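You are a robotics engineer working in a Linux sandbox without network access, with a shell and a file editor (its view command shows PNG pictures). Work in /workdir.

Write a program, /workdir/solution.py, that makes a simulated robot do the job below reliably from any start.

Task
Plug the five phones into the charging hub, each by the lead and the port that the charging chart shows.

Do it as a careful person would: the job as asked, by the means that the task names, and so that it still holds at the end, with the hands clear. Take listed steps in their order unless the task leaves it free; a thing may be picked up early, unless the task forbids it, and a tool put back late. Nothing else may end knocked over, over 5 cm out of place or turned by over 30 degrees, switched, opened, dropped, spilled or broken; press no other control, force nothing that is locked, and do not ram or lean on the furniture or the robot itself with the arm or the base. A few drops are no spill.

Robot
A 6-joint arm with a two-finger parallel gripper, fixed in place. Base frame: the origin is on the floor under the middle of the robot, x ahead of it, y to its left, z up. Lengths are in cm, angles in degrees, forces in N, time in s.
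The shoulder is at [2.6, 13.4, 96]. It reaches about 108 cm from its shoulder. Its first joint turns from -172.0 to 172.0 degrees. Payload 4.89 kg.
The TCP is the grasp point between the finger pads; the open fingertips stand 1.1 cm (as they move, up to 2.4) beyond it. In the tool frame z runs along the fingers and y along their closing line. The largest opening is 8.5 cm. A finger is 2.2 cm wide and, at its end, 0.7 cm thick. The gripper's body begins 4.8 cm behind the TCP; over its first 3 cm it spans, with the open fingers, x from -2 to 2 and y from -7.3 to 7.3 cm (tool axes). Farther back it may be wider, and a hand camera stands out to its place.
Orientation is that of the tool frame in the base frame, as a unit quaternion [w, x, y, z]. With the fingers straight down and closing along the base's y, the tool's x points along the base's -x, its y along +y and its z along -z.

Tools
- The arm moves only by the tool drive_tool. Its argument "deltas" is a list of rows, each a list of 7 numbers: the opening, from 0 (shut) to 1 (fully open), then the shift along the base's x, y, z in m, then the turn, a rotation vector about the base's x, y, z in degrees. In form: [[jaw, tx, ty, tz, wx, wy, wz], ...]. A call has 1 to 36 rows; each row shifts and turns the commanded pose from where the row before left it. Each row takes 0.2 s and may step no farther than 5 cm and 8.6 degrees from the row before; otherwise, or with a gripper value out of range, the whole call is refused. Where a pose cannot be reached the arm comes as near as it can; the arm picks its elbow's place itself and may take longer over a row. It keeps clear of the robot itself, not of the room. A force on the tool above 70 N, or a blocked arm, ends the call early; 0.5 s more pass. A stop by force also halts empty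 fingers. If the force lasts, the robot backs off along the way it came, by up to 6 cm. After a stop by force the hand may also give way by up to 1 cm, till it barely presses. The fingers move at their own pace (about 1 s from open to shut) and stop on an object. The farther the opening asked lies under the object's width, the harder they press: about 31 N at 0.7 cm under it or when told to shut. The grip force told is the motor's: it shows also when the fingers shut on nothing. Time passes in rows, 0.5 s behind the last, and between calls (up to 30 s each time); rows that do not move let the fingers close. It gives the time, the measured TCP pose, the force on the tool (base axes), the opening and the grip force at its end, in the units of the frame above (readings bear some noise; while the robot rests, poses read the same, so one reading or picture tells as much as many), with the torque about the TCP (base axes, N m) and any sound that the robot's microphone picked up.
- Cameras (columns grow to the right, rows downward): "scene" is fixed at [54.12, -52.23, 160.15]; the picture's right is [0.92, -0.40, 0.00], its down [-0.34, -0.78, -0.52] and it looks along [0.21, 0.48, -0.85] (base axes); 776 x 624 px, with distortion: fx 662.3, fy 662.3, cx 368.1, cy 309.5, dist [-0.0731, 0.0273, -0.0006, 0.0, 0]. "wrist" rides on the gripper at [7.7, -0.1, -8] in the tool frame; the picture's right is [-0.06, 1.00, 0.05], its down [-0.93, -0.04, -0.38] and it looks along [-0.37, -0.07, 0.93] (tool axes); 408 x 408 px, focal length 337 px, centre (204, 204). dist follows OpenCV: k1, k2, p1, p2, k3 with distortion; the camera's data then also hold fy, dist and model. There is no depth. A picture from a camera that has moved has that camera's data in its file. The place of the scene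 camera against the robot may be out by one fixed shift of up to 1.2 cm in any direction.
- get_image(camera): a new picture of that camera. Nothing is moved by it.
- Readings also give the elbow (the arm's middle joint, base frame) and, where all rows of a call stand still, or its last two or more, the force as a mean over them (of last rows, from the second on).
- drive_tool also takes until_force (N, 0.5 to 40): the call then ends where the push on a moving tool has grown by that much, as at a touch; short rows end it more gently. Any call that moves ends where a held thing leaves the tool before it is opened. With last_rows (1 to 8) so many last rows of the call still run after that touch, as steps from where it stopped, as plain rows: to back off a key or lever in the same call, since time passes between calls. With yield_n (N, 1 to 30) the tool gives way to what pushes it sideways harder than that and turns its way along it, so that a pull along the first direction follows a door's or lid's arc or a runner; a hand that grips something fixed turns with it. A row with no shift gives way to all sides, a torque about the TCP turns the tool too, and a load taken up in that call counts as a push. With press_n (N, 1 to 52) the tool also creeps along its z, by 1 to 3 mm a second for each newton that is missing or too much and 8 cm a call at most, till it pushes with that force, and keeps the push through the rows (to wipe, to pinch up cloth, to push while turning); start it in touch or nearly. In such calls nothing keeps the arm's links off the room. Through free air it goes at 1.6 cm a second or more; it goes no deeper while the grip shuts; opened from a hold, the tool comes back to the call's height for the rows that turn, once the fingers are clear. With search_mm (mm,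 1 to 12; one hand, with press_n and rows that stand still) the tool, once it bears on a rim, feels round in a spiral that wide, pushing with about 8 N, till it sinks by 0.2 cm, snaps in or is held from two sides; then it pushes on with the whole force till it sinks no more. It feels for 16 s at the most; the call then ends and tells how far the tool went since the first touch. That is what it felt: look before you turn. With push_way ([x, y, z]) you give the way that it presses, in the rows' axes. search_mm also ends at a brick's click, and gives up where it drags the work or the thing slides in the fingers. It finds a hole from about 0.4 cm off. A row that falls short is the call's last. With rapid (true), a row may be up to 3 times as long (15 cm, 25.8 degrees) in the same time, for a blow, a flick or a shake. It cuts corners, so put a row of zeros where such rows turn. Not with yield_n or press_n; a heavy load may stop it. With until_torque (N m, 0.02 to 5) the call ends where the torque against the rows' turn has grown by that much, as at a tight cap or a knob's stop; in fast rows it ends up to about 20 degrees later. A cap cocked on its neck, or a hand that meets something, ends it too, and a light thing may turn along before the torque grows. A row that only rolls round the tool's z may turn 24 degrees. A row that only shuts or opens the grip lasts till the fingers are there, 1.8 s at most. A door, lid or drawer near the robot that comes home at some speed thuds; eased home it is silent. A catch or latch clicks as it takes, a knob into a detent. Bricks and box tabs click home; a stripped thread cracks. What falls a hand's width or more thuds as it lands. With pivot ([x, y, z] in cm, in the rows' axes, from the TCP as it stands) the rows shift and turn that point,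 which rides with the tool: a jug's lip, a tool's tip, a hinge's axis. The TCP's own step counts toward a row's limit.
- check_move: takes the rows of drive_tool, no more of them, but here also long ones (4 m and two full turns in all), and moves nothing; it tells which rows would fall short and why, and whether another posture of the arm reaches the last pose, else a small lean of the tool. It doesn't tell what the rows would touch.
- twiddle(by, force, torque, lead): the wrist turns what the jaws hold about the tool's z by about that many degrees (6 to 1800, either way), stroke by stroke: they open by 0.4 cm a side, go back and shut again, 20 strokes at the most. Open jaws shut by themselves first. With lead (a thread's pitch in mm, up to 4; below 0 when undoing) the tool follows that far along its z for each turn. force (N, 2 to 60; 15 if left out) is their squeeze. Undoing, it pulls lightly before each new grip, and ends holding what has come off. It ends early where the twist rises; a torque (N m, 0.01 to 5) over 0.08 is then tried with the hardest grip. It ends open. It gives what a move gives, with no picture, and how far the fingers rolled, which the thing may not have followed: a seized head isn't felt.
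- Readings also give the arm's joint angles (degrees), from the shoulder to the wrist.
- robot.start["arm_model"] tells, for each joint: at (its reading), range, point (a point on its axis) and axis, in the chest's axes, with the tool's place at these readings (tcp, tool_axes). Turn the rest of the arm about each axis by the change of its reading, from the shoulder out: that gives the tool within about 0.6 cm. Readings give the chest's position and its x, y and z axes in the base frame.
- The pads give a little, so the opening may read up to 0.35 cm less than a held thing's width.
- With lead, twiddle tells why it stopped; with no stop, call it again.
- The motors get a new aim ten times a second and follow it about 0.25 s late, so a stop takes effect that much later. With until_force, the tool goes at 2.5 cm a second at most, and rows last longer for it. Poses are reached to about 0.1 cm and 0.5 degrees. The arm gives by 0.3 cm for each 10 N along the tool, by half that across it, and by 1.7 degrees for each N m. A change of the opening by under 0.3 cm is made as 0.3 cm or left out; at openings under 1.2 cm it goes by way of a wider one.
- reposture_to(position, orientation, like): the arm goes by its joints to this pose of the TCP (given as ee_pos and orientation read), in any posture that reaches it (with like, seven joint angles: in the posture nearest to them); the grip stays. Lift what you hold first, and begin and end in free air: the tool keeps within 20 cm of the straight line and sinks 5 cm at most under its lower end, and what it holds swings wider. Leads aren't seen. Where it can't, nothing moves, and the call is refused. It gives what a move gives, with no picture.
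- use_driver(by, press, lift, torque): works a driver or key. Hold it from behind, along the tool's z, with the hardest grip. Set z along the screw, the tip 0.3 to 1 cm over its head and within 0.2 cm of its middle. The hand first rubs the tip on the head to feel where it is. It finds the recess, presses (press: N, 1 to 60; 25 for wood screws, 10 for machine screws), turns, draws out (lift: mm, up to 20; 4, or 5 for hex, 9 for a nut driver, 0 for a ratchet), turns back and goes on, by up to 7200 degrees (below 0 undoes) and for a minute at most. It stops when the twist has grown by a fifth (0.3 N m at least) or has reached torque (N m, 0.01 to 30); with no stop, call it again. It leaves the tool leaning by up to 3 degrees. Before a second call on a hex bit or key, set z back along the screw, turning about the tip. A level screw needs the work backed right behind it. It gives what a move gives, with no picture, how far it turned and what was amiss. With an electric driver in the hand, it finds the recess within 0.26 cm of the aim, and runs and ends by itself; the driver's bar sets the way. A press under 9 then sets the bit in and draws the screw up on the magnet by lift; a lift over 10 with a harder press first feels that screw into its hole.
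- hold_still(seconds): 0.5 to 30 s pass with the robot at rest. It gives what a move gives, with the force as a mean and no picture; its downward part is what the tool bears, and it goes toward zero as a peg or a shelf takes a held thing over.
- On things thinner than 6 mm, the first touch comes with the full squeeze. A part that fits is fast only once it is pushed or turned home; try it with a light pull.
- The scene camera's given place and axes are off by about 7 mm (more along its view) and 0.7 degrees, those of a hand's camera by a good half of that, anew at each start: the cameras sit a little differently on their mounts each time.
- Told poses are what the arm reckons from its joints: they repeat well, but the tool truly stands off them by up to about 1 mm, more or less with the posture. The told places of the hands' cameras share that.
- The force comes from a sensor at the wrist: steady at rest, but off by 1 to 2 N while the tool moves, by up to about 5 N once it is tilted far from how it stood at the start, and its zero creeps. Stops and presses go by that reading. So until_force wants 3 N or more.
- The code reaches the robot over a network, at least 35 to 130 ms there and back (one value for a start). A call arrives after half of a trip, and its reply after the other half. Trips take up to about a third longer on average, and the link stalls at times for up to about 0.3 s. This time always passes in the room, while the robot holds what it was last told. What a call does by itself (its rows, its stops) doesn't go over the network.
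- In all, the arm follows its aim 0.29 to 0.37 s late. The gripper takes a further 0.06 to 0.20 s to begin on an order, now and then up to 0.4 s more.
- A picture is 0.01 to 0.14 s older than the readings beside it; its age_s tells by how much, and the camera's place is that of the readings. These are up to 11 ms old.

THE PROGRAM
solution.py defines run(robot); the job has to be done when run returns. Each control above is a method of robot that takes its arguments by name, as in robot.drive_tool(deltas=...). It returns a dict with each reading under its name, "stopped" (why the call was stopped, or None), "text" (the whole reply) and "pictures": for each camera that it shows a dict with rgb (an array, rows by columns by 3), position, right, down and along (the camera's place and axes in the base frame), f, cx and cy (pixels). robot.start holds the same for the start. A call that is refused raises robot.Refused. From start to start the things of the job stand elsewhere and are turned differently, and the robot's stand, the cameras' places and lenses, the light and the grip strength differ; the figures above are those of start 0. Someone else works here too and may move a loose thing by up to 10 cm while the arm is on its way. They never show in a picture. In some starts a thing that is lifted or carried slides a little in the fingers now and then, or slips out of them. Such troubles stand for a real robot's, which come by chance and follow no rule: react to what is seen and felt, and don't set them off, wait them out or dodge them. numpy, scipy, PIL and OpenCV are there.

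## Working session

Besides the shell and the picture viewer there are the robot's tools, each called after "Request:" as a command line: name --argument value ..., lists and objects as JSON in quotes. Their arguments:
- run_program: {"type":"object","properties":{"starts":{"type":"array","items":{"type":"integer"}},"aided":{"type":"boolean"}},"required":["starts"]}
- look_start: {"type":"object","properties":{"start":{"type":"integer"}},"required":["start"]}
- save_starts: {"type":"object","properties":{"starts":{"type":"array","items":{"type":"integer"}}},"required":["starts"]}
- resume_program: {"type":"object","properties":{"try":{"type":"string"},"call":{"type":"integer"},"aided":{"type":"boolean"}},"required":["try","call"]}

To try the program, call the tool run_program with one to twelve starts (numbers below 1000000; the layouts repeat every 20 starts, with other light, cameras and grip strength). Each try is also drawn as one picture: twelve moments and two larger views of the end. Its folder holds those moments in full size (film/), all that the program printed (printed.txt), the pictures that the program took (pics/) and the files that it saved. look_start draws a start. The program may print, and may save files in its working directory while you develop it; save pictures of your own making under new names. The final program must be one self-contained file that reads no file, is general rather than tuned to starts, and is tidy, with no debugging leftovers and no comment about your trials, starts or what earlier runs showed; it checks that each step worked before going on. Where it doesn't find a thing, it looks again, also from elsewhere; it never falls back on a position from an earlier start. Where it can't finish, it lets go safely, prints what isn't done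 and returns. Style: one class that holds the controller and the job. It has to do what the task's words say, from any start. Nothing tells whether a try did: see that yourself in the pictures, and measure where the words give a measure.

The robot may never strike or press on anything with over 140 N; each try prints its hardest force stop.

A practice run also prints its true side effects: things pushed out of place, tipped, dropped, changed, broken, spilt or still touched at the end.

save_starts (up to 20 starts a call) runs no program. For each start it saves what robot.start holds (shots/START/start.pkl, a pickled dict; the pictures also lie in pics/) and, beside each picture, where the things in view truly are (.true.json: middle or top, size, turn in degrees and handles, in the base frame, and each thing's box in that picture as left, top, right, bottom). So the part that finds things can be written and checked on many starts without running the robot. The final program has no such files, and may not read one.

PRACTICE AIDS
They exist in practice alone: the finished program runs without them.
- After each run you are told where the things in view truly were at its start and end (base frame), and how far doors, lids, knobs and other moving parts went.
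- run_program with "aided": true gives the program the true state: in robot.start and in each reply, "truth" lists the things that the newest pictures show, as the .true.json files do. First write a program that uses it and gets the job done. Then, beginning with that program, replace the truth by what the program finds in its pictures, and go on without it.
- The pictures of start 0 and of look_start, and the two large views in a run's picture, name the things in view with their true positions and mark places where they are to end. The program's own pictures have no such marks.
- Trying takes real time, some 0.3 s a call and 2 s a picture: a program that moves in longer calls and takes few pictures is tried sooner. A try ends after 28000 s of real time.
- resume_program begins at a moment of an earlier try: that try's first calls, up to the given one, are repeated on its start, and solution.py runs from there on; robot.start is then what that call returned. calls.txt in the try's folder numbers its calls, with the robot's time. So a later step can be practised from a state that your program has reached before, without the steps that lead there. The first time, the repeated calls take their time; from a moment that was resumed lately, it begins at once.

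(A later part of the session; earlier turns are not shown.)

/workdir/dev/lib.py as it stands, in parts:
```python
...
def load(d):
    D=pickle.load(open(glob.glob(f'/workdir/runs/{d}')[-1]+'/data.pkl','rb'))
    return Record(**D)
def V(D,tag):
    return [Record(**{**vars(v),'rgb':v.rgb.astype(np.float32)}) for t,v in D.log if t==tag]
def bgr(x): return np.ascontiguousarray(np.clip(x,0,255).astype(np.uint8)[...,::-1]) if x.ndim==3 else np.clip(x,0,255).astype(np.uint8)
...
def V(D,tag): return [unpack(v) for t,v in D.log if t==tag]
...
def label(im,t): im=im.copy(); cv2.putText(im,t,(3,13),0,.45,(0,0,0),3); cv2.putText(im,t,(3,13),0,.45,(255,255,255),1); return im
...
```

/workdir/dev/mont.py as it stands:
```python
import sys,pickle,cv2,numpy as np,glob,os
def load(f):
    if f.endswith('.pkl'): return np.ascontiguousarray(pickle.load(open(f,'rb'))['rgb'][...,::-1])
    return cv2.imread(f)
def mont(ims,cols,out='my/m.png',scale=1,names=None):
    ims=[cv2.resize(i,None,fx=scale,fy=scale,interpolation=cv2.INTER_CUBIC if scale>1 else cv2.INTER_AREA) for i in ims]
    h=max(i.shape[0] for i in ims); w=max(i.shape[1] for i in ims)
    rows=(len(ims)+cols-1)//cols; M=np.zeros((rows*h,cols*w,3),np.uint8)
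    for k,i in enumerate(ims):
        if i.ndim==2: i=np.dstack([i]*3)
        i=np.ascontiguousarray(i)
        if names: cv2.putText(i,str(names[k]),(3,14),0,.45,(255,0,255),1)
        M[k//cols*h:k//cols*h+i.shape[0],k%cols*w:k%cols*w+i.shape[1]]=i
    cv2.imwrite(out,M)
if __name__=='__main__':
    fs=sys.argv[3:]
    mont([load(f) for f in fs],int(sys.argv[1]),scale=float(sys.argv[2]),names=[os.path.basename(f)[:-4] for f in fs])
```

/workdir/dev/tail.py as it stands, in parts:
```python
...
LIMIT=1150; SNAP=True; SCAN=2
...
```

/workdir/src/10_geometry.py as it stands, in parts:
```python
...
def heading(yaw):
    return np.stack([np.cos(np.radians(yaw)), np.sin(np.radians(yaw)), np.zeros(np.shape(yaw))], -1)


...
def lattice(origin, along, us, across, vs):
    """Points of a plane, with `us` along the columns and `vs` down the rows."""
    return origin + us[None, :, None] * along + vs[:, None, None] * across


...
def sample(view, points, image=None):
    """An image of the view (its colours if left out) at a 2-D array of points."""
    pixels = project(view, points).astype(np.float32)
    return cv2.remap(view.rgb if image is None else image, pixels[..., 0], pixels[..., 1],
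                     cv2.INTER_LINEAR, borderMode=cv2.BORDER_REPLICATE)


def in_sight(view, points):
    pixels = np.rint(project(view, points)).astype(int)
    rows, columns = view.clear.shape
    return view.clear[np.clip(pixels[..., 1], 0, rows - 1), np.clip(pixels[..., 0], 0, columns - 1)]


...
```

Request:
run_program --starts '[2,3,7,8,10,11,16,5]' --aided true

```text
start 2: the program ran to its end; ended at 1209 s after 974 calls; force stops 0; side effects: none; picture: runs/014_start2/film.png
truly, at the start (base frame, cm): red lead middle [64.9, -14.4, 73.4]; wide red plug middle [77.8, -11.6, 73.6], turned -92.0 degrees; small red plug middle [77.5, -18.2, 73.6], turned -92.0 degrees; green lead middle [58.2, -12.2, 73.5]; wide green plug middle [65.5, -0.7, 73.6], turned -68.0 degrees; small green plug middle [65.8, -5.1, 73.6], turned -6.0 degrees; grey lead middle [61.5, -32.4, 73.4]; wide grey plug middle [74.9, -26.1, 73.6], turned -86.0 degrees; small grey plug middle [73.3, -37.1, 73.6], turned -78.0 degrees; black lead middle [55.8, -23.0, 73.4]; wide black plug middle [67.5, -16.7, 73.6], turned -82.0 degrees; small black plug middle [67.7, -20.8, 73.6], turned -52.0 degrees; orange lead middle [66.9, 14.8, 73.4]; wide orange plug middle [80.7, 8.9, 73.6], turned -115.0 degrees; small orange plug middle [70.9, 3.3, 73.6], turned -144.0 degrees
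truly, at the end (base frame, cm): red lead middle [69.0, -15.4, 74.9]; wide red plug middle [81.9, -4.3, 77.3], turned -86.0 degrees; small red plug middle [79.0, -25.0, 77.6], turned -89.0 degrees; green lead middle [70.4, 1.8, 75.5]; wide green plug middle [82.0, -7.7, 77.3], turned -89.0 degrees; small green plug middle [81.6, 11.9, 77.7], turned -89.0 degrees; grey lead middle [72.8, -27.3, 75.3]; wide grey plug middle [82.1, -11.2, 77.4], turned -87.0 degrees; small grey plug middle [82.3, -43.2, 77.7], turned -90.0 degrees; black lead middle [65.8, -9.7, 75.0]; wide black plug middle [56.8, -25.1, 74.0], turned -173.0 degrees; small black plug middle [81.7, 2.8, 77.7], turned -89.0 degrees; orange lead middle [70.2, -25.8, 75.1]; wide orange plug middle [82.2, -18.2, 77.3], turned -89.0 degrees; small orange plug middle [82.2, -34.1, 77.7], turned -90.0 degrees; blue phone middle [91.6, -43.1, 77.7], turned -89.0 degrees
EXC
seated 9 steps 13

start 3: the program ran to its end; ended at 1160 s after 973 calls; force stops 0; side effects: none; picture: runs/014_start3/film.png
truly, at the start (base frame, cm): red lead middle [47.6, 1.3, 72.5]; wide red plug middle [60.3, 6.0, 72.8], turned -101.0 degrees; green lead middle [52.1, 19.8, 72.7]; grey lead middle [56.5, -17.6, 72.7]; wide grey plug middle [69.4, -20.4, 72.8], turned -111.0 degrees; small grey plug middle [66.5, -25.9, 72.7], turned -117.0 degrees; black lead middle [57.8, -14.4, 72.7]; wide black plug middle [69.0, -7.0, 72.8], turned -69.0 degrees; small black plug middle [70.7, -13.4, 72.7], turned -72.0 degrees; orange lead middle [52.8, 24.0, 72.6]; wide orange plug middle [62.3, 32.2, 72.8], turned -24.0 degrees; charger middle [51.3, -52.1, 73.2], turned -85.0 degrees; boxed phone middle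 [67.2, -51.8, 73.2], turned -40.0 degrees; blue phone middle [82.0, -25.6, 76.8], turned -85.0 degrees; blue mailer left inner wall middle [57.6, -60.8, 72.5], turned to -0.0 degrees (shut 90.0, open 0.0); white phone middle [81.2, -16.6, 76.8], turned -85.0 degrees
truly, at the end (base frame, cm): red lead middle [55.1, 1.8, 74.7]; wide red plug middle [45.4, 19.2, 73.2], turned -81.0 degrees; small red plug middle [71.3, -8.3, 76.8], turned 95.0 degrees; green lead middle [58.4, 18.8, 75.6]; wide green plug middle [70.0, 9.1, 76.5], turned -86.0 degrees; small green plug middle [68.4, 28.6, 76.8], turned 95.0 degrees; grey lead middle [56.6, 42.5, 72.5]; wide grey plug middle [50.8, 30.5, 72.8], turned 145.0 degrees; small grey plug middle [43.7, 37.6, 72.7], turned 110.0 degrees; black lead middle [48.1, 11.0, 72.9]; wide black plug middle [53.7, -4.3, 73.2], turned -166.0 degrees; small black plug middle [61.9, 18.4, 73.1], turned -66.0 degrees; orange lead middle [50.9, 26.3, 72.5]; wide orange plug middle [62.2, 32.5, 72.8], turned -56.0 degrees; small orange plug middle [63.2, 25.4, 72.7], turned -107.0 degrees; pink phone middle [77.6, 29.3, 76.8], turned -85.0 degrees
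truly, parts that move: blue mailer left inner wall turns from 90 (shut) to 0 (open) degrees: -0 at the start, -0 to -0 on the way, -0 at the end
EXC
seated 3 steps 12

start 7: the program ran to its end; ended at 1148 s after 958 calls; force stops 0; side effects: none; picture: runs/014_start7/film.png
truly, at the start (base frame, cm): red lead middle [60.9, -2.8, 73.1]; wide red plug middle [75.6, -0.4, 73.3], turned -92.0 degrees; small red plug middle [70.5, -3.1, 73.3], turned -63.0 degrees; green lead middle [55.3, 10.8, 73.3]; wide green plug middle [69.8, 12.9, 73.3], turned -85.0 degrees; small green plug middle [64.5, 2.4, 73.3], turned -115.0 degrees; grey lead middle [62.4, -30.2, 73.1]; wide grey plug middle [74.9, -25.2, 73.3], turned -84.0 degrees; small grey plug middle [75.1, -32.5, 73.3], turned -76.0 degrees; black lead middle [54.5, -19.2, 73.2]; wide black plug middle [66.0, -16.1, 73.3], turned -43.0 degrees; small black plug middle [64.6, -13.0, 73.3], turned -34.0 degrees; orange lead middle [61.8, 19.1, 73.4]; wide orange plug middle [68.0, 22.7, 73.3], turned -134.0 degrees; small orange plug middle [73.9, 26.0, 73.4], turned -90.0 degrees; purple phone middle [85.8, -17.2, 77.2], turned -96.0 degrees
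truly, at the end (base frame, cm): red lead middle [66.7, -4.6, 74.5]; wide red plug middle [79.1, 5.1, 77.1], turned -96.0 degrees; small red plug middle [77.1, -16.2, 77.1], turned -96.0 degrees; green lead middle [68.9, 13.1, 76.3]; wide green plug middle [78.7, 1.6, 77.1], turned -96.0 degrees; small green plug middle [81.2, 20.8, 77.2], turned 84.0 degrees; grey lead middle [67.3, -16.4, 74.8]; wide grey plug middle [78.3, -1.9, 77.1], turned -96.0 degrees; small grey plug middle [75.2, -33.3, 77.2], turned -96.0 degrees; black lead middle [68.9, 6.4, 76.3]; wide black plug middle [77.9, -5.3, 77.1], turned -96.0 degrees; small black plug middle [80.2, 12.2, 77.2], turned 84.0 degrees; orange lead middle [65.1, -17.3, 74.7]; wide orange plug middle [77.5, -8.8, 77.1], turned -96.0 degrees; small orange plug middle [76.0, -24.6, 77.1], turned -100.0 degrees; yellow phone middle [89.0, 11.2, 77.2], turned -96.0 degrees
seated 10 steps 12

start 8: the program ran to its end; ended at 1168 s after 862 calls; force stops 0; side effects: none; picture: runs/014_start8/film.png
truly, at the start (base frame, cm): red lead middle [53.6, -8.4, 73.8]; wide red plug middle [67.0, -6.0, 73.9], turned -56.0 degrees; small red plug middle [64.8, -10.3, 73.8], turned -82.0 degrees; green lead middle [52.1, -3.0, 73.7]; wide green plug middle [58.8, 5.8, 73.9], turned -34.0 degrees; small green plug middle [66.1, -1.1, 73.8], turned -106.0 degrees; grey lead middle [49.1, -35.1, 73.7]; wide grey plug middle [63.9, -35.9, 73.9], turned -124.0 degrees; small grey plug middle [57.1, -40.1, 73.8], turned -66.0 degrees; black lead middle [51.8, -21.7, 73.7]; wide black plug middle [61.6, -20.1, 73.9], turned -116.0 degrees; small black plug middle [66.1, -21.2, 73.8], turned -80.0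 degrees; orange lead middle [50.2, 18.0, 73.7]; wide orange plug middle [62.3, 17.7, 73.9], turned -48.0 degrees; small orange plug middle [60.7, 12.5, 73.8], turned -109.0 degrees
truly, at the end (base frame, cm): red lead middle [61.7, -8.3, 75.1]; wide red plug middle [73.4, 1.2, 77.7], turned -91.0 degrees; small red plug middle [72.8, -19.8, 77.9], turned -93.0 degrees; green lead middle [63.2, 9.3, 76.8]; wide green plug middle [73.3, -2.3, 77.7], turned -92.0 degrees; small green plug middle [73.9, 17.2, 77.8], turned 88.0 degrees; grey lead middle [56.0, -17.5, 74.5]; wide grey plug middle [73.2, -5.8, 77.7], turned -92.0 degrees; small grey plug middle [49.1, -38.2, 73.8], turned 172.0 degrees; black lead middle [62.7, 1.3, 76.9]; wide black plug middle [73.1, -9.3, 77.7], turned -92.0 degrees; small black plug middle [73.6, 8.3, 77.9], turned 88.0 degrees; orange lead middle [60.8, -19.7, 75.2]; wide orange plug middle [73.0, -12.8, 77.7], turned -91.0 degrees; small orange plug middle [72.5, -28.7, 77.8], turned -93.0 degrees; boxed phone middle [65.6, -51.9, 74.3], turned -47.0 degrees
EXC
seated 9 steps 9

start 10: the program ran to its end; ended at 1158 s after 945 calls; force stops 0; side effects: none; picture: runs/014_start10/film.png
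truly, at the start (base frame, cm): red lead middle [60.7, -15.0, 74.2]; wide red plug middle [73.0, -17.1, 74.4], turned -81.0 degrees; small red plug middle [71.4, -21.6, 74.3], turned -94.0 degrees; green lead middle [60.7, 10.4, 74.1]; wide green plug middle [68.4, 23.1, 74.4], turned -77.0 degrees; small green plug middle [68.7, 12.1, 74.3], turned -106.0 degrees; grey lead middle [55.8, -34.7, 74.1]; wide grey plug middle [66.1, -28.2, 74.4], turned -67.0 degrees; small grey plug middle [69.4, -33.4, 74.3], turned -77.0 degrees; black lead middle [51.7, -18.6, 74.1]; wide black plug middle [59.7, -14.2, 74.4], turned -100.0 degrees; small black plug middle [67.9, -22.7, 74.3], turned -94.0 degrees; orange lead middle [43.1, 17.2, 74.0]; wide orange plug middle [57.4, 21.6, 74.4], turned -77.0 degrees; small orange plug middle [50.3, 8.8, 74.3], turned -172.0 degrees
truly, at the end (base frame, cm): red lead middle [61.9, -3.9, 75.5]; wide red plug middle [72.4, 4.7, 78.1], turned -89.0 degrees; small red plug middle [73.0, -16.9, 78.1], turned -90.0 degrees; green lead middle [61.2, 10.5, 75.7]; wide green plug middle [72.4, 1.2, 78.1], turned -91.0 degrees; small green plug middle [72.8, 20.4, 78.1], turned 91.0 degrees; grey lead middle [63.2, -18.0, 75.8]; wide grey plug middle [72.4, -2.3, 78.1], turned -89.0 degrees; small grey plug middle [73.1, -33.7, 78.1], turned -90.0 degrees; black lead middle [62.2, 5.2, 77.3]; wide black plug middle [72.4, -5.8, 78.1], turned -91.0 degrees; small black plug middle [72.9, 12.0, 78.1], turned 90.0 degrees; orange lead middle [60.8, -18.2, 75.6]; wide orange plug middle [72.4, -9.3, 78.1], turned -89.0 degrees; small orange plug middle [73.1, -25.3, 78.1], turned -90.0 degrees; yellow phone middle [81.5, 12.0, 78.1],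 turned -90.0 degrees
seated 10 steps 12

start 11: the program ran to its end; ended at 1162 s after 916 calls; force stops 0; side effects: none; picture: runs/014_start11/film.png
truly, at the start (base frame, cm): red lead middle [65.6, -8.6, 73.5]; wide red plug middle [77.1, -1.9, 73.6], turned -76.0 degrees; small red plug middle [78.6, -8.4, 73.5], turned -74.0 degrees; green lead middle [64.3, 22.6, 73.3]; wide green plug middle [78.3, 20.6, 73.6], turned -97.0 degrees; small green plug middle [74.1, 16.6, 73.5], turned -100.0 degrees; grey lead middle [69.6, -36.3, 73.3]; wide grey plug middle [78.7, -28.0, 73.6], turned -110.0 degrees; small grey plug middle [84.4, -40.2, 73.5], turned -80.0 degrees; black lead middle [61.0, -9.1, 73.5]; wide black plug middle [72.9, -14.9, 73.7], turned -130.0 degrees; small black plug middle [68.4, -19.8, 73.5], turned -128.0 degrees; orange lead middle [71.0, 37.9, 73.3]; wide orange plug middle [84.1, 31.3, 73.6], turned -165.0 degrees; small orange plug middle [73.6, 26.6, 73.5], turned -169.0 degrees; yellow phone middle [91.9, 13.6, 77.6], turned -89.0 degrees
truly, at the end (base frame, cm): red lead middle [71.5, -3.9, 74.7]; wide red plug middle [82.9, 6.5, 77.3], turned -89.0 degrees; small red plug middle [83.1, -14.4, 77.6], turned -90.0 degrees; green lead middle [73.8, 10.0, 75.0]; wide green plug middle [83.0, 3.0, 77.3], turned -88.0 degrees; small green plug middle [82.6, 22.5, 77.6], turned -89.0 degrees; grey lead middle [73.7, -16.6, 75.2]; wide grey plug middle [83.0, -0.6, 77.3], turned -88.0 degrees; small grey plug middle [83.3, -32.6, 77.6], turned -89.0 degrees; black lead middle [72.3, 7.1, 75.6]; wide black plug middle [83.1, -4.0, 77.3], turned -89.0 degrees; small black plug middle [82.7, 13.4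, 77.6], turned -89.0 degrees; orange lead middle [65.9, -12.4, 74.0]; wide orange plug middle [58.3, 8.3, 73.6], turned 0.0 degrees; small orange plug middle [83.2, -23.5, 77.5], turned -89.0 degrees; pink phone middle [91.9, 22.6, 77.6], turned -89.0 degrees
truly, parts that move: blue mailer left inner wall turns from 90 (shut) to 0 (open) degrees: -0 at the start, -0 to -0 on the way, -0 at the end; blue mailer left wall top turns from 90 (shut) to 0 (open) degrees: -0 at the start, -0 to -0 on the way, -0 at the end; blue mailer left outer wall turns from 90 (shut) to 0 (open) degrees: -0 at the start, -0 to -0 on the way, -0 at the end; blue mailer left back ear turns from 90 (shut) to 0 (open) degrees: 0 at the start, 0 to 0 on the way, 0 at the end; blue mailer left lid wing turns from 90 (shut) to 0 (open) degrees: 0 at the start, 0 to 0 on the way, 0 at the end
EXC
seated 9 steps 9

start 16: the program ran to its end; ended at 1193 s after 908 calls; force stops 0; side effects: none; picture: runs/014_start16/film.png
truly, at the start (base frame, cm): red lead middle [51.4, -22.2, 73.4]; wide red plug middle [63.5, -15.7, 73.6], turned -53.0 degrees; small red plug middle [61.2, -19.1, 73.6], turned -60.0 degrees; green lead middle [53.7, -7.7, 73.3]; wide green plug middle [62.6, -2.4, 73.6], turned -70.0 degrees; small green plug middle [69.3, -8.9, 73.5], turned -86.0 degrees; grey lead middle [53.0, -36.9, 73.3]; wide grey plug middle [65.8, -32.3, 73.6], turned -119.0 degrees; small grey plug middle [64.7, -42.4, 73.5], turned -77.0 degrees; black lead middle [46.7, -33.0, 73.4]; wide black plug middle [57.8, -25.9, 73.6], turned -85.0 degrees; small black plug middle [60.6, -38.4, 73.5], turned -96.0 degrees; orange lead middle [52.5, 15.9, 73.3];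 wide orange plug middle [67.3, 10.7, 73.6], turned -133.0 degrees; small orange plug middle [58.0, 7.9, 73.5], turned -100.0 degrees; white phone middle [79.7, -35.3, 77.7], turned -90.0 degrees
truly, at the end (base frame, cm): red lead middle [59.0, -15.8, 75.0]; wide red plug middle [70.9, -5.2, 77.4], turned -90.0 degrees; small red plug middle [70.3, -25.8, 77.6], turned -94.0 degrees; green lead middle [59.6, 2.8, 74.9]; wide green plug middle [70.8, -8.7, 77.4], turned -90.0 degrees; small green plug middle [70.7, 10.9, 77.7], turned -91.0 degrees; grey lead middle [61.1, -28.0, 75.5]; wide grey plug middle [70.8, -12.2, 77.4], turned -90.0 degrees; small grey plug middle [70.3, -44.4, 77.7], turned -91.0 degrees; black lead middle [59.5, -8.9, 76.0]; wide black plug middle [70.8, -15.7, 77.3], turned 90.0 degrees; small black plug middle [70.7, 1.7, 77.7], turned -90.0 degrees; orange lead middle [52.7, 16.0, 73.3]; wide orange plug middle [67.3, 10.7, 73.6], turned -133.0 degrees; small orange plug middle [58.3, 7.6, 73.5], turned -105.0 degrees; pink phone middle [80.2, 10.8, 77.7], turned -90.0 degrees
EXC
seated 8 steps 11

start 5: the program ran to its end; ended at 1169 s after 910 calls; force stops 0; side effects: none; picture: runs/014_start5/film.png
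truly, at the start (base frame, cm): red lead middle [68.1, 1.0, 73.5]; wide red plug middle [81.0, -0.6, 73.8], turned -114.0 degrees; small red plug middle [78.6, -6.1, 73.7], turned -98.0 degrees; green lead middle [71.0, 6.7, 73.7]; wide green plug middle [79.4, 10.2, 73.8], turned -100.0 degrees; small green plug middle [85.1, 11.1, 73.7], turned -67.0 degrees; grey lead middle [55.1, -21.7, 73.5]; wide grey plug middle [69.8, -21.8, 73.8], turned -125.0 degrees; small grey plug middle [62.9, -30.5, 73.7], turned -94.0 degrees; black lead middle [65.5, -14.2, 73.5]; wide black plug middle [77.4, -15.8, 73.8], turned -103.0 degrees; small black plug middle [78.1, -17.9, 73.7], turned -103.0 degrees; orange lead middle [73.7, 14.4, 73.7]; wide orange plug middle [80.4, 25.6, 73.8], turned -41.0 degrees; small orange plug middle [87.3, 18.0, 73.7], turned -66.0 degrees
truly, at the end (base frame, cm): red lead middle [74.2, -2.3, 74.9]; wide red plug middle [86.0, 8.0, 77.5], turned -92.0 degrees; small red plug middle [85.3, -13.6, 77.4], turned -95.0 degrees; green lead middle [76.2, 15.8, 76.6]; wide green plug middle [85.8, 4.5, 77.5], turned -94.0 degrees; small green plug middle [87.5, 23.6, 77.5], turned 87.0 degrees; grey lead middle [75.5, -14.6, 75.2]; wide grey plug middle [85.6, 1.0, 77.5], turned -93.0 degrees; small grey plug middle [84.4, -30.3, 77.5], turned -94.0 degrees; black lead middle [67.1, 8.7, 73.6]; wide black plug middle [69.4, -3.7, 73.9], turned -107.0 degrees; small black plug middle [62.4, 25.9, 73.7], turned 15.0 degrees; orange lead middle [73.0, -13.6, 75.2]; wide orange plug middle [85.2, -6.0, 77.5], turned -93.0 degrees; small orange plug middle [84.9, -22.0, 77.5], turned -93.0 degrees; pink phone middle [96.1, 23.1, 77.5], turned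 -93.0 degrees
EXC
seated 8 steps 11
```

```bash
cd /workdir && grep -h "scan" runs/014_*/log.txt | head -40; grep -h "draw\|laid" runs/014_*/log.txt | sed 's/array//; s/  */ /g' | head -70
```

```text
  scan z 0.09 0.14 0.15 0.10 0.31 0.12 0.34 0.30 0.10 0.31 0.08
  scan y 0.07 0.07 0.08 0.19 0.08 0.33 0.08 0.07 0.11 0.07 0.07
  scan z 0.24 0.10 0.17 0.07 0.02 -0.01 0.30 0.29 0.31 0.32 0.30
  scan y -0.31 -0.31 0.29 -0.27 -0.16 -0.21 -0.29 0.11 0.19 0.16 -0.12
  scan z 0.04 0.06 0.04 0.24 0.12 0.04 0.25 0.07 0.06 0.01 0.15
  scan y 0.01 0.00 0.02 0.01 0.05 0.04 0.01 0.03 -0.01 -0.01 0.01
  scan z 0.04 -0.10 -0.11 0.13 0.17 0.18 0.15 0.13 0.15 0.17 0.19
  scan y -0.25 -0.19 -0.28 -0.27 0.14 0.13 0.13 0.12 0.10 -0.24 0.04
  scan z 0.09 0.10 -0.01 0.24 0.21 0.26 0.25 0.26 0.25 0.30 0.27
  scan y -0.24 -0.25 -0.40 0.24 0.28 0.28 -0.09 -0.19 -0.27 -0.28 -0.25
  scan z 0.05 0.11 0.06 0.03 0.12 0.16 0.17 0.21 0.10 0.14 0.03
  scan y 0.05 0.04 0.04 0.04 0.06 0.04 0.02 0.06 0.04 0.03 0.06
  scan z 0.21 0.10 0.12 0.21 0.24 0.23 0.10 0.14 0.13 0.13 0.10
  scan y 0.11 0.12 0.18 0.17 0.23 0.28 0.17 0.11 0.11 0.11 0.09
  scan z 0.01 -0.13 -0.14 -0.17 0.13 0.12 0.12 0.09 0.14 0.09 0.13
  scan y -0.18 -0.24 0.00 0.06 0.03 0.09 0.11 0.08 0.01 -0.03 -0.01
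  scan z 0.12 0.11 0.20 0.21 0.19 0.04 0.09 0.11 0.21 0.16 0.19
  scan y 0.07 0.08 0.15 0.15 0.14 0.14 0.15 0.10 0.08 0.11 0.08
  scan z 0.07 0.08 0.22 0.19 0.22 0.20 0.24 0.23 0.23 0.25 0.27
  scan y -0.16 0.08 0.10 0.14 0.20 0.17 0.19 -0.20 -0.29 -0.32 -0.15
  scan z 0.07 0.15 0.25 0.22 0.25 0.26 0.25 0.14 0.14 0.14 0.08
  scan y 0.07 0.08 0.22 0.08 0.06 0.20 0.08 0.08 0.07 0.06 0.07
  scan z 0.26 0.27 0.24 0.01 0.02 0.36 0.36 0.37 0.40 0.36 0.36
  scan y -0.22 0.34 0.36 0.36 0.36 0.31 0.18 0.32 0.25 0.27 0.25
  scan z 0.04 0.11 0.03 0.19 0.20 0.15 0.11 0.19 0.09 0.07 0.07
  scan y 0.07 0.09 0.08 0.18 0.08 0.18 0.15 0.12 0.14 0.04 0.08
  scan z 0.07 0.06 0.06 -0.14 0.15 0.18 0.20 0.22 0.20 0.17 0.22
  scan y -0.25 0.06 0.10 0.13 0.13 0.15 0.16 -0.10 -0.18 0.07 0.05
  scan z 0.16 -0.07 0.24 0.29 0.27 0.29 0.29 0.27 0.30 0.31 0.30
  scan y -0.22 -0.23 0.24 0.29 0.29 0.08 -0.27 -0.30 -0.17 0.17 0.16
  scan z 0.06 0.11 0.24 0.27 0.26 0.20 0.10 0.23 0.15 0.16 0.03
  scan y 0.07 0.07 0.08 0.02 0.27 0.26 0.11 0.06 0.10 0.10 0.10
 draw [0.3 0.9 0.4 1. 0.5] (([ -3.1, -0.8, -47.1]), 3)
 laid cost 0.7 bend -120 side 30 depth 21 off [4.3 0.7 0.4] yaw -151 90 h 0.8
 draw [0.1 0.4 0.2 0.5 0.3] (([ -3.9, 2. , -46.7]), 15)
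 laid cost 0.1 bend 90 side -29 depth 26 off [6.6 0.2 0.4] yaw 0 90 h 0.8
 draw [0.5 0.5 0.6 0.6 0.6] (([ -4.4, -0.3, -47.2]), 1)
 laid cost 0.1 bend 90 side -36 depth 26 off [ 4. -1. 0.4] yaw -9 90 h 0.8
 draw [0.7 0.8 0.6 1.2 0.5] (([ -3.3, 0.2, -47.2]), 22)
 laid cost 0.2 bend 120 side -37 depth 18 off [ 2.9 -1.3 0.4] yaw -42 90 h 0.8
 draw [0.7 0.3 0.2 0.5 0.2] (([ -1.4, -3.4, -45.4]), 30)
 laid cost 0.7 bend -120 side 31 depth 16 off [10.3 -4. 0.4] yaw -109 90 h 0.8
 draw [1. 0.9 0.8 0.7 0.5] (([ -3.6, 0.1, -47.6]), 1)
 laid cost 0.1 bend 90 side -29 depth 25 off [ 2.4 -2. 0.4] yaw -13 90 h 0.8
 draw [1.2 1.1 0.8 1.3 1.2] (([ -4.3, -0. , -47.4]), 3)
 laid cost 0.1 bend 90 side -13 depth 25 off [0.3 0.7 0.5] yaw -13 90 h 0.9
 draw [0.3 0.9 0.4 0.5 0.5] (([ -1.7, -0.8, -47.6]), 4)
 laid cost 0.1 bend -110 side 31 depth 21 off [ 1.8 -0.8 0.4] yaw 7 90 h 0.8
 draw [0.5 0.7 0.9 0.3 1. ] (([ -3. , -1. , -47.8]), 0)
 laid cost 0.1 bend 90 side -36 depth 25 off [ 3. -0.4 0.4] yaw -14 90 h 0.8
 draw [1.2 0.5 0.7 0.8 0.5] (([ -1.5, 0.1, -47.8]), 15)
 laid cost 0.1 bend -90 side 13 depth 25 off [ 3.8 -0.4 0.4] yaw -1 90 h 0.9
 try: j.work(); j.withdraw()
 draw [0.2 0.5 0.2 1. 0.5] (([ -3.8, -0.5, -47.6]), 7)
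 laid cost 0.4 bend 110 side -6 depth 19 off [1.3 1.2 0.4] yaw 12 90 h 0.9
 draw [1.1 0.6 0.6 1.2 1.5] (([ -4.1, -0.4, -47.3]), 1)
 laid cost 2.5 bend 80 side -36 depth 18 off [4.1 0.3 0.7] yaw 3 89 h 1.4
 draw [0.4 0.9 0.8 0.8 1.2] (([ -3.6, 3.7, -47.4]), 6)
 laid cost 0.4 bend 90 side -16 depth 26 off [ 2.2 -1.9 0.4] yaw -173 90 h 0.9
 draw [0.4 0.5 0.7 0.5 0.4] (([ -3.6, -0.3, -47.7]), 0)
 laid cost 0.1 bend 90 side -36 depth 25 off [ 2.4 -0.8 0.3] yaw -11 90 h 0.9
 try: j.work(); j.withdraw()
 draw [0.3 0.4 0.5 0.8 0.6] (([ -2.8, -1.1, -47.5]), 4)
 laid cost 0.6 bend 90 side -36 depth 13 off [ 6.3 -0.1 0.5] yaw 8 86 h 1.1
 draw [0.8 1.1 0.7 0.9 1.1] (([ -3.9, 0. , -47.1]), 8)
 laid cost 1.1 bend 90 side -7 depth 26 off [3.4 0.6 0.4] yaw -2 90 h 0.9
 !!draw [2.3 2.6] (([ 9.7, -4.5, -13.5]), 90)
 draw [0.4 0.5 0.5 0.2 0.7] (([ -3.9, -0.2, -47.8]), 1)
 laid cost 0.5 bend -70 side 9 depth 25 off [5.4 0.7 0.6] yaw -9 83 h 1.5
 draw [0.5 0.4 0.4 0.7 0.5] (([ -1.8, 1.3, -48.1]), 3)
 laid cost 0.1 bend -80 side 14 depth 27 off [3. 1.2 0.4] yaw -1 90 h 0.9
 draw [0.3 0.2 0.7 0.6 0.6] (([ -2.1, 0.7, -45. ]), 13)
 laid cost 0.3 bend 80 side -23 depth 27 off [9.1 1.5 0.8] yaw 16 90 h 1.8
 try: j.work(); j.withdraw()
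 draw [0.4 0.7 0.4 0.9 0.5] (([ -3.8, -0.8, -47.1]), 1)
 laid cost 0.6 bend -120 side 31 depth 16 off [1.9 0.1 0.4] yaw 177 90 h 0.8
 draw [0.3 0.6 0.9 0.7 0.9] (([ -0.5, -0.6, -47.9]), 13)
 laid cost 0.3 bend -110 side 31 depth 21 off [-1.4 0.7 0.9] yaw 7 82 h 1.9
 !!draw [14.4 5.6] (([ 7.6, -7.6, -13.3]), 90)
 !!draw [0.7 3.5] (([ 7.6, -7.2, -13.6]), 90)
 draw [0.7 0.6 0.4 0.6 0.6] (([ -3.3, -1.2, -47.3]), 6)
 laid cost 2.6 bend -90 side 16 depth 26 off [0.4 0.5 0.8] yaw -86 92 h 1.8
 try: j.work(); j.withdraw()
 draw [0.2 0.4 0.4 0.6 0.4] (([ -3.2, -1. , -46.5]), 6)
 laid cost 0.7 bend -120 side 31 depth 16 off [ 4.2 -0.2 0.4] yaw -168 90 h 0.8
 draw [0.5 0.4 0.5 0.6 0.3] (([ -4.2, 0. , -47.1]), 0)
 laid cost 0.6 bend 90 side -36 depth 14 off [ 6.6 -0.3 0.5] yaw 4 84 h 1.1
 draw [0.5 0.3 0.5 0.3 0.4] (([ -3. , -2.5, -47.1]), 4)
 laid cost 0.1 bend 90 side -36 depth 26 off [ 3.9 -1.6 0.4] yaw -6 90 h 0.8
 draw [0.6 0.4 0.7 0.3 0.1] (([ -4.6, -0.3, -47.6]), 3)
 laid cost 0.2 bend 120 side -37 depth 18 off [ 2.5 -0.9 0.4] yaw -12 90 h 0.8
 draw [0.2 0.1 0. 0.1 0.2] (([ 1.3, -2.4, -44.4]), 6)
 laid cost 0.1 bend -120 side 30 depth 21 off [ 8.7 -1. 0.4] yaw 48 90 h 0.8
 try: j.work(); j.withdraw()
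 draw [0.7 0.3 0.4 0.5 0.4] (([ -5.3, 0.7, -47.1]), 3)
 laid cost 2.0 bend 70 side -32 depth 27 off [ 5.9 -0.8 0.4] yaw 9 87 h 0.9
 draw [0.5 0.5 0.6 0.5 0.7] (([ -3.3, -0.1, -47. ]), 2)
 laid cost 2.0 bend -100 side 31 depth 24 off [2.9 0.9 0.4] yaw -178 90 h 0.8
 draw [0.6 0.4 0.6 0.2 0.3] (([ -1.2, 1.1, -47.1]), 9)
 laid cost 0.3 bend -90 side 31 depth 26 off [3.7 1.5 0.4] yaw -178 90 h 0.8
 draw [0.6 0.3 0.5 0.5 0.5] (([ -4.5, 0.5, -47.1]), 4)
 laid cost 0.1 bend 90 side -36 depth 26 off [ 3.8 -0.8 0.4] yaw -10 90 h 0.8
```

```bash
cd /workdir && cat > dev/brief.py <<'EOF'
import sys,re,glob
for pat in sys.argv[1:]:
  for d in sorted(glob.glob(f'/workdir/runs/{pat}')):
    s=re.sub(r' +',' ',open(d+'/log.txt').read()).replace('array','').replace('np.float32','').replace('np.float64','').replace(' port moved [0. 0. 0.]\n','')
    s=re.sub(r'the force on the tool changed.*','UF',s); s=re.sub(r'(?s)Traceback.*dev time limit','TIME LIMIT',s); s=re.sub(r'(?m)^ SURVEY.*\n',lambda m:m[0][:110].rstrip()+'\n',s)
    s=re.sub(r'!! (held|after) (.*\] (8[4-9]|9[0-6]) to)',r'\1 \2',s); s=re.sub(r'(?m)^ 8 \[.*\n','',s); s=re.sub(r' None w [0-9.]+\n',' |',s)
    blocks=re.split(r'(?m)^(?=#)',s); print('=====',d.split('/')[-1],blocks[0].strip()[:60],'steps',len(blocks)-1)
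    for b in blocks[1:]:
        if re.search(r'NOT SEATED|MOVE|Trace|!!|\| 7 ',b): print(b.rstrip())
EOF
python3 dev/brief.py 014_start3 014_start2 | cut -c1-420
```

```text
===== 014_start3 t 68.0 origin [71.62 5.76 76.52] yaw 4.64 sides [7, -14, 4,  steps 11
#1 t=79 call=93 green
 11 wide green plug side 13.1 depth 3.7 yaw -30 
 fit z 0.49 [-34. 0. 4.] sup 0.91 sw -0.03 (([0.07, 0.05, 0. ]), 0, 90) | shift -0.20 skew 0 pitch 5 open 2.50 cost 0.2 
 take wide green plug True w 1.68 F 42.8 tips 0.19 dtable 0.01
 draw [0.4 0.7 0.4 0.9 0.5] (([ -3.8, -0.8, -47.1]), 1)
 held -85.0 [ 0.18 -0.05 -2.2 ] 90 to home [-1.78 -0.1 3.48]
 scan z 0.12 0.11 0.20 0.21 0.19 0.04 0.09 0.11 0.21 0.16 0.19
 scan y 0.07 0.08 0.15 0.15 0.14 0.14 0.15 0.10 0.08 0.11 0.08
 7 [-0.79 0.01 -0. ] [0.0, 0.1, 0.7] | 22 [-0.15 -0. 0.11] [2.7, -0.8, 0.5] | 38 [ 0.07 -0. 0.08] [-30.4, -5.3, 10.4] snap w 1.68
 after -85.0 [ 0.09 -0.04 -2.14] 88 to home [-0.07 -0.04 0.08]
 MOVE False 254 [69.75, 9.12, 78.73] [0.5, -0.1, 0.0] None 
 MOVE False 255 [70.73, 9.26, 83.52] [0.2, -0.2, 0.4] None 
 laid cost 0.6 bend -120 side 31 depth 16 off [1.9 0.1 0.4] yaw 177 90 h 0.8
#4 t=639 call=500 black
 41 small black plug side 32.2 depth 20.5 yaw 90 
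 fit z 0.48 [86. -8. 6.] sup 0.47 sw 0.15 (([-0.16, 0.1 , -0.39]), 4, 82) | shift -6.05 skew 0 pitch 0 open 1.25 cost 6.0 LOOSE
 take small black plug True w 0.16 F 42.7 tips 0.09 dtable 0.05
 NOT SEATED
#5 t=681 call=543 black
 51 small black plug side 32.2 depth 20.5 yaw 82 
 fit z 0.73 [74. -8. 11.] sup 0.56 sw 0.03 (([-0.18, 0.23, -0.09]), -6, 82) | shift 2.48 skew 0 pitch 0 open 1.65 cost 12.2 LOOSE SWEEP
 take small black plug True w 0.29 F 38.9 tips 0.10 dtable -0.03
 NOT SEATED
#6 t=729 call=589 black
 61 small black plug side 31.7 depth 20.3 yaw 82 
 fit z 0.63 [81. -7. 17.] sup 0.71 sw 0.04 (([-0.02, 0.16, -0.12]), 1, 83) | shift 2.48 skew -20 pitch 0 open 2.51 cost 15.4 LOOSE SWEEP
 take small black plug True w 1.27 F 42.9 tips 0.14 dtable -0.04
 NOT SEATED
#7 t=780 call=636 black
 71 small black plug side 31.9 depth 20.9 yaw 75 
 fit z 0.41 [75. 2. -5.] sup 0.76 sw 0.01 (([ 0.02, 0.23, -0.18]), 2, 84) | shift -1.25 skew 39 pitch 0 open 4.28 cost 5.1 LOOSE
 take small black plug True w 1.33 F 43.3 tips 0.05 dtable 0.00
 NOT SEATED
#9 t=900 call=739 red
 91 wide red plug side 1.2 depth 11.3 yaw -8 
 fit z 0.45 [-10. -8. 3.] sup 0.87 sw -0.01 (([0. , 0.04, 0.02]), 0, 90) | shift -0.20 skew 0 pitch 0 open 2.50 cost 1.6 SWEEP
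 take wide red plug True w 1.68 F 42.7 tips 0.08 dtable -0.04
 !!draw [14.4 5.6] (([ 7.6, -7.6, -13.3]), 90)
 MOVE False 780 [51.59, 5.3, 75.08] [-0.1, -0.5, 1.6] None row 10: UF
 NOT SEATED
 !!DISTURBED small black plug 5.2 90
#10 t=967 call=797 red
 101 wide red plug side 0.9 depth 18.9 yaw 52 
 fit z 0.47 [54. -2. -4.] sup 0.89 sw -0.02 (([-0.03, 0.05, 0. ]), 180, 90) | shift -0.20 skew 0 pitch 0 open 2.50 cost 1.6 SWEEP
 take wide red plug True w 1.68 F 42.9 tips 0.14 dtable -0.01
 MOVE True 831 [51.65, 5.09, 97.84] [3.0, 1.5, 0.0] pop 
 !!draw [0.7 3.5] (([ 7.6, -7.2, -13.6]), 90)
 MOVE False 838 [51.63, 5.07, 76.41] [-0.1, -0.1, 1.6] None row 6: UF
 NOT SEATED
 !!CHECK h1 0.08/0.07 p1 0.10/0.10 h3 None/18.88 p3 None/7.30
 !!DISTURBED wide black plug 19.0 90
 !!DISTURBED small black plug 4.2 104
#11 t=1058 call=891 red
 111 wide red plug side 0.7 depth 19.8 yaw 30 
 fit z 0.79 [ 28. -11. -0.] sup 0.87 sw 0.00 (([-0.03, 0. , -0.09]), 179, 83) | shift 1.60 skew 0 pitch 0 open 2.50 cost 4.1 LOOSE
 112 small red plug side -6.3 depth 13.8 yaw -22 
 fit z 0.38 [-22. -6. 2.] sup 0.89 sw 0.02 (([0.15, 0.03, 0. ]), 180, 90) | shift -0.20 skew 0 pitch 0 open 2.05 cost 0.0 
 take small red plug True w 1.33 F 42.9 tips 0.09 dtable 0.05
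 draw [0.7 0.6 0.4 0.6 0.6] (([ -3.3, -1.2, -47.3]), 6)
 held 94.0 [ 0.06 -0.01 -2.16] 90 to home [-1.3 -0.02 3.3 ]
 7 [-0.87 -0.03 0.03] [0.8, 0.5, 1.4] | 7 [-0.46 0.02 0.04] [0.5, 0.1, -0.5] | 13 [-0.01 0.02 0.04] [-1.4, 0.6, -0.8] snap w 1.33
 after 95.0 [-0.04 -0.02 -2.15] 90 to home [-0.2 -0.01 0. ]
 SURVEY? 12 wide black plug (([61.72, 18.49, 72.92]), (0.93)) ([53.7, -4.3, 73.2], 90, [72.3, 74.0])
 SURVEY? 12 small black plug (([53.77, -4.16, 72.92]), (1.04)) ([61.9, 18.4, 73.1], 104, [72.2, 74.1])
 moved wide black plug 6.7 90
 laid cost 2.6 bend -90 side 16 depth 26 off [0.4 0.5 0.8] yaw -86 92 h 1.8
TIME LIMIT
===== 014_start2 t 68.1 origin [ 83.37 -11.16 77.41] yaw 0.82 sides [7, -14,  steps 10
#5 t=702 call=560 black
 51 wide black plug side -7.1 depth 12.8 yaw 8 
 fit z 0.46 [ 8. -0. 0.] sup 0.83 sw -0.03 (([-0.02, 0.01, -0.01]), 0, 90) | shift 0.00 skew 0 pitch 0 open 2.15 cost 1.0 
 take wide black plug True w 1.68 F 34.8 tips 0.12 dtable 0.03
 !!draw [2.3 2.6] (([ 9.7, -4.5, -13.5]), 90)
 MOVE False 598 [63.51, -18.59, 75.96] [0.6, -0.1, 1.3] None row 10: UF
 NOT SEATED
 !!DISTURBED small red plug 3.1 92
#7 t=867 call=697 grey
 71 wide grey plug side 3.7 depth 22.9 yaw 98 
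 fit z 0.55 [102. -3. 5.] sup 0.92 sw -0.02 (([ 0.04, -0.05, -0.09]), 0, 83) | shift -0.20 skew 0 pitch 0 open 2.50 cost 0.0 
 take wide grey plug True w 1.68 F 35.0 tips 0.09 dtable 0.00
 !! held -89.0 [ 0.27 0.02 -1.84] 83 to home [-1.69 0. 3.79]
 7 [-0.69 -0.01 0.07] [-0.6, 0.0, -0.9] | 22 [-0.38 -0.03 0.03] [-0.8, 0.0, -0.3] | 38 [ 0.06 -0.03 -0.11] [-1.7, 0.3, 1.0] snap w 1.72
 after -89.0 [ 0.24 0.1 -1.84] 86 to home [0.01 0.08 0.09]
```

```bash
cd /workdir && cat > dev/sv.py <<'EOF'
from lib import *
# top view mosaics of surveys: run:step ...
def top(D,step,size=7):
    vs=V(D,f'survey{step}'); a,l=heading(D.yaw),heading(D.yaw+90)
    pts=lattice(np.r_[D.origin[:2],D.table+.5],-l,np.arange(-44,48,1/size),-a,np.arange(-3,34,1/size)); best=np.zeros(pts.shape[:2]); im=np.zeros(pts.shape,np.float32)
    for v in vs:
        w=in_sight(v,pts)/np.linalg.norm(pts-v.position,axis=2); m=w>best; im[m]=sample(v,pts)[m]; best=np.maximum(best,w)
    return bgr(im)
if __name__=='__main__':
    ims=[]
    for a in sys.argv[1:]:
        r,st=a.split(':'); D=load(r)
        ims+=[label(top(D,int(s)),f'{r} {s}') for s in st.split(',')]
    mont(ims,2)
EOF
python3 dev/sv.py 014_start3:1,2,4,9 014_start2:1,5,6,7
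```

```text
(no output)
```

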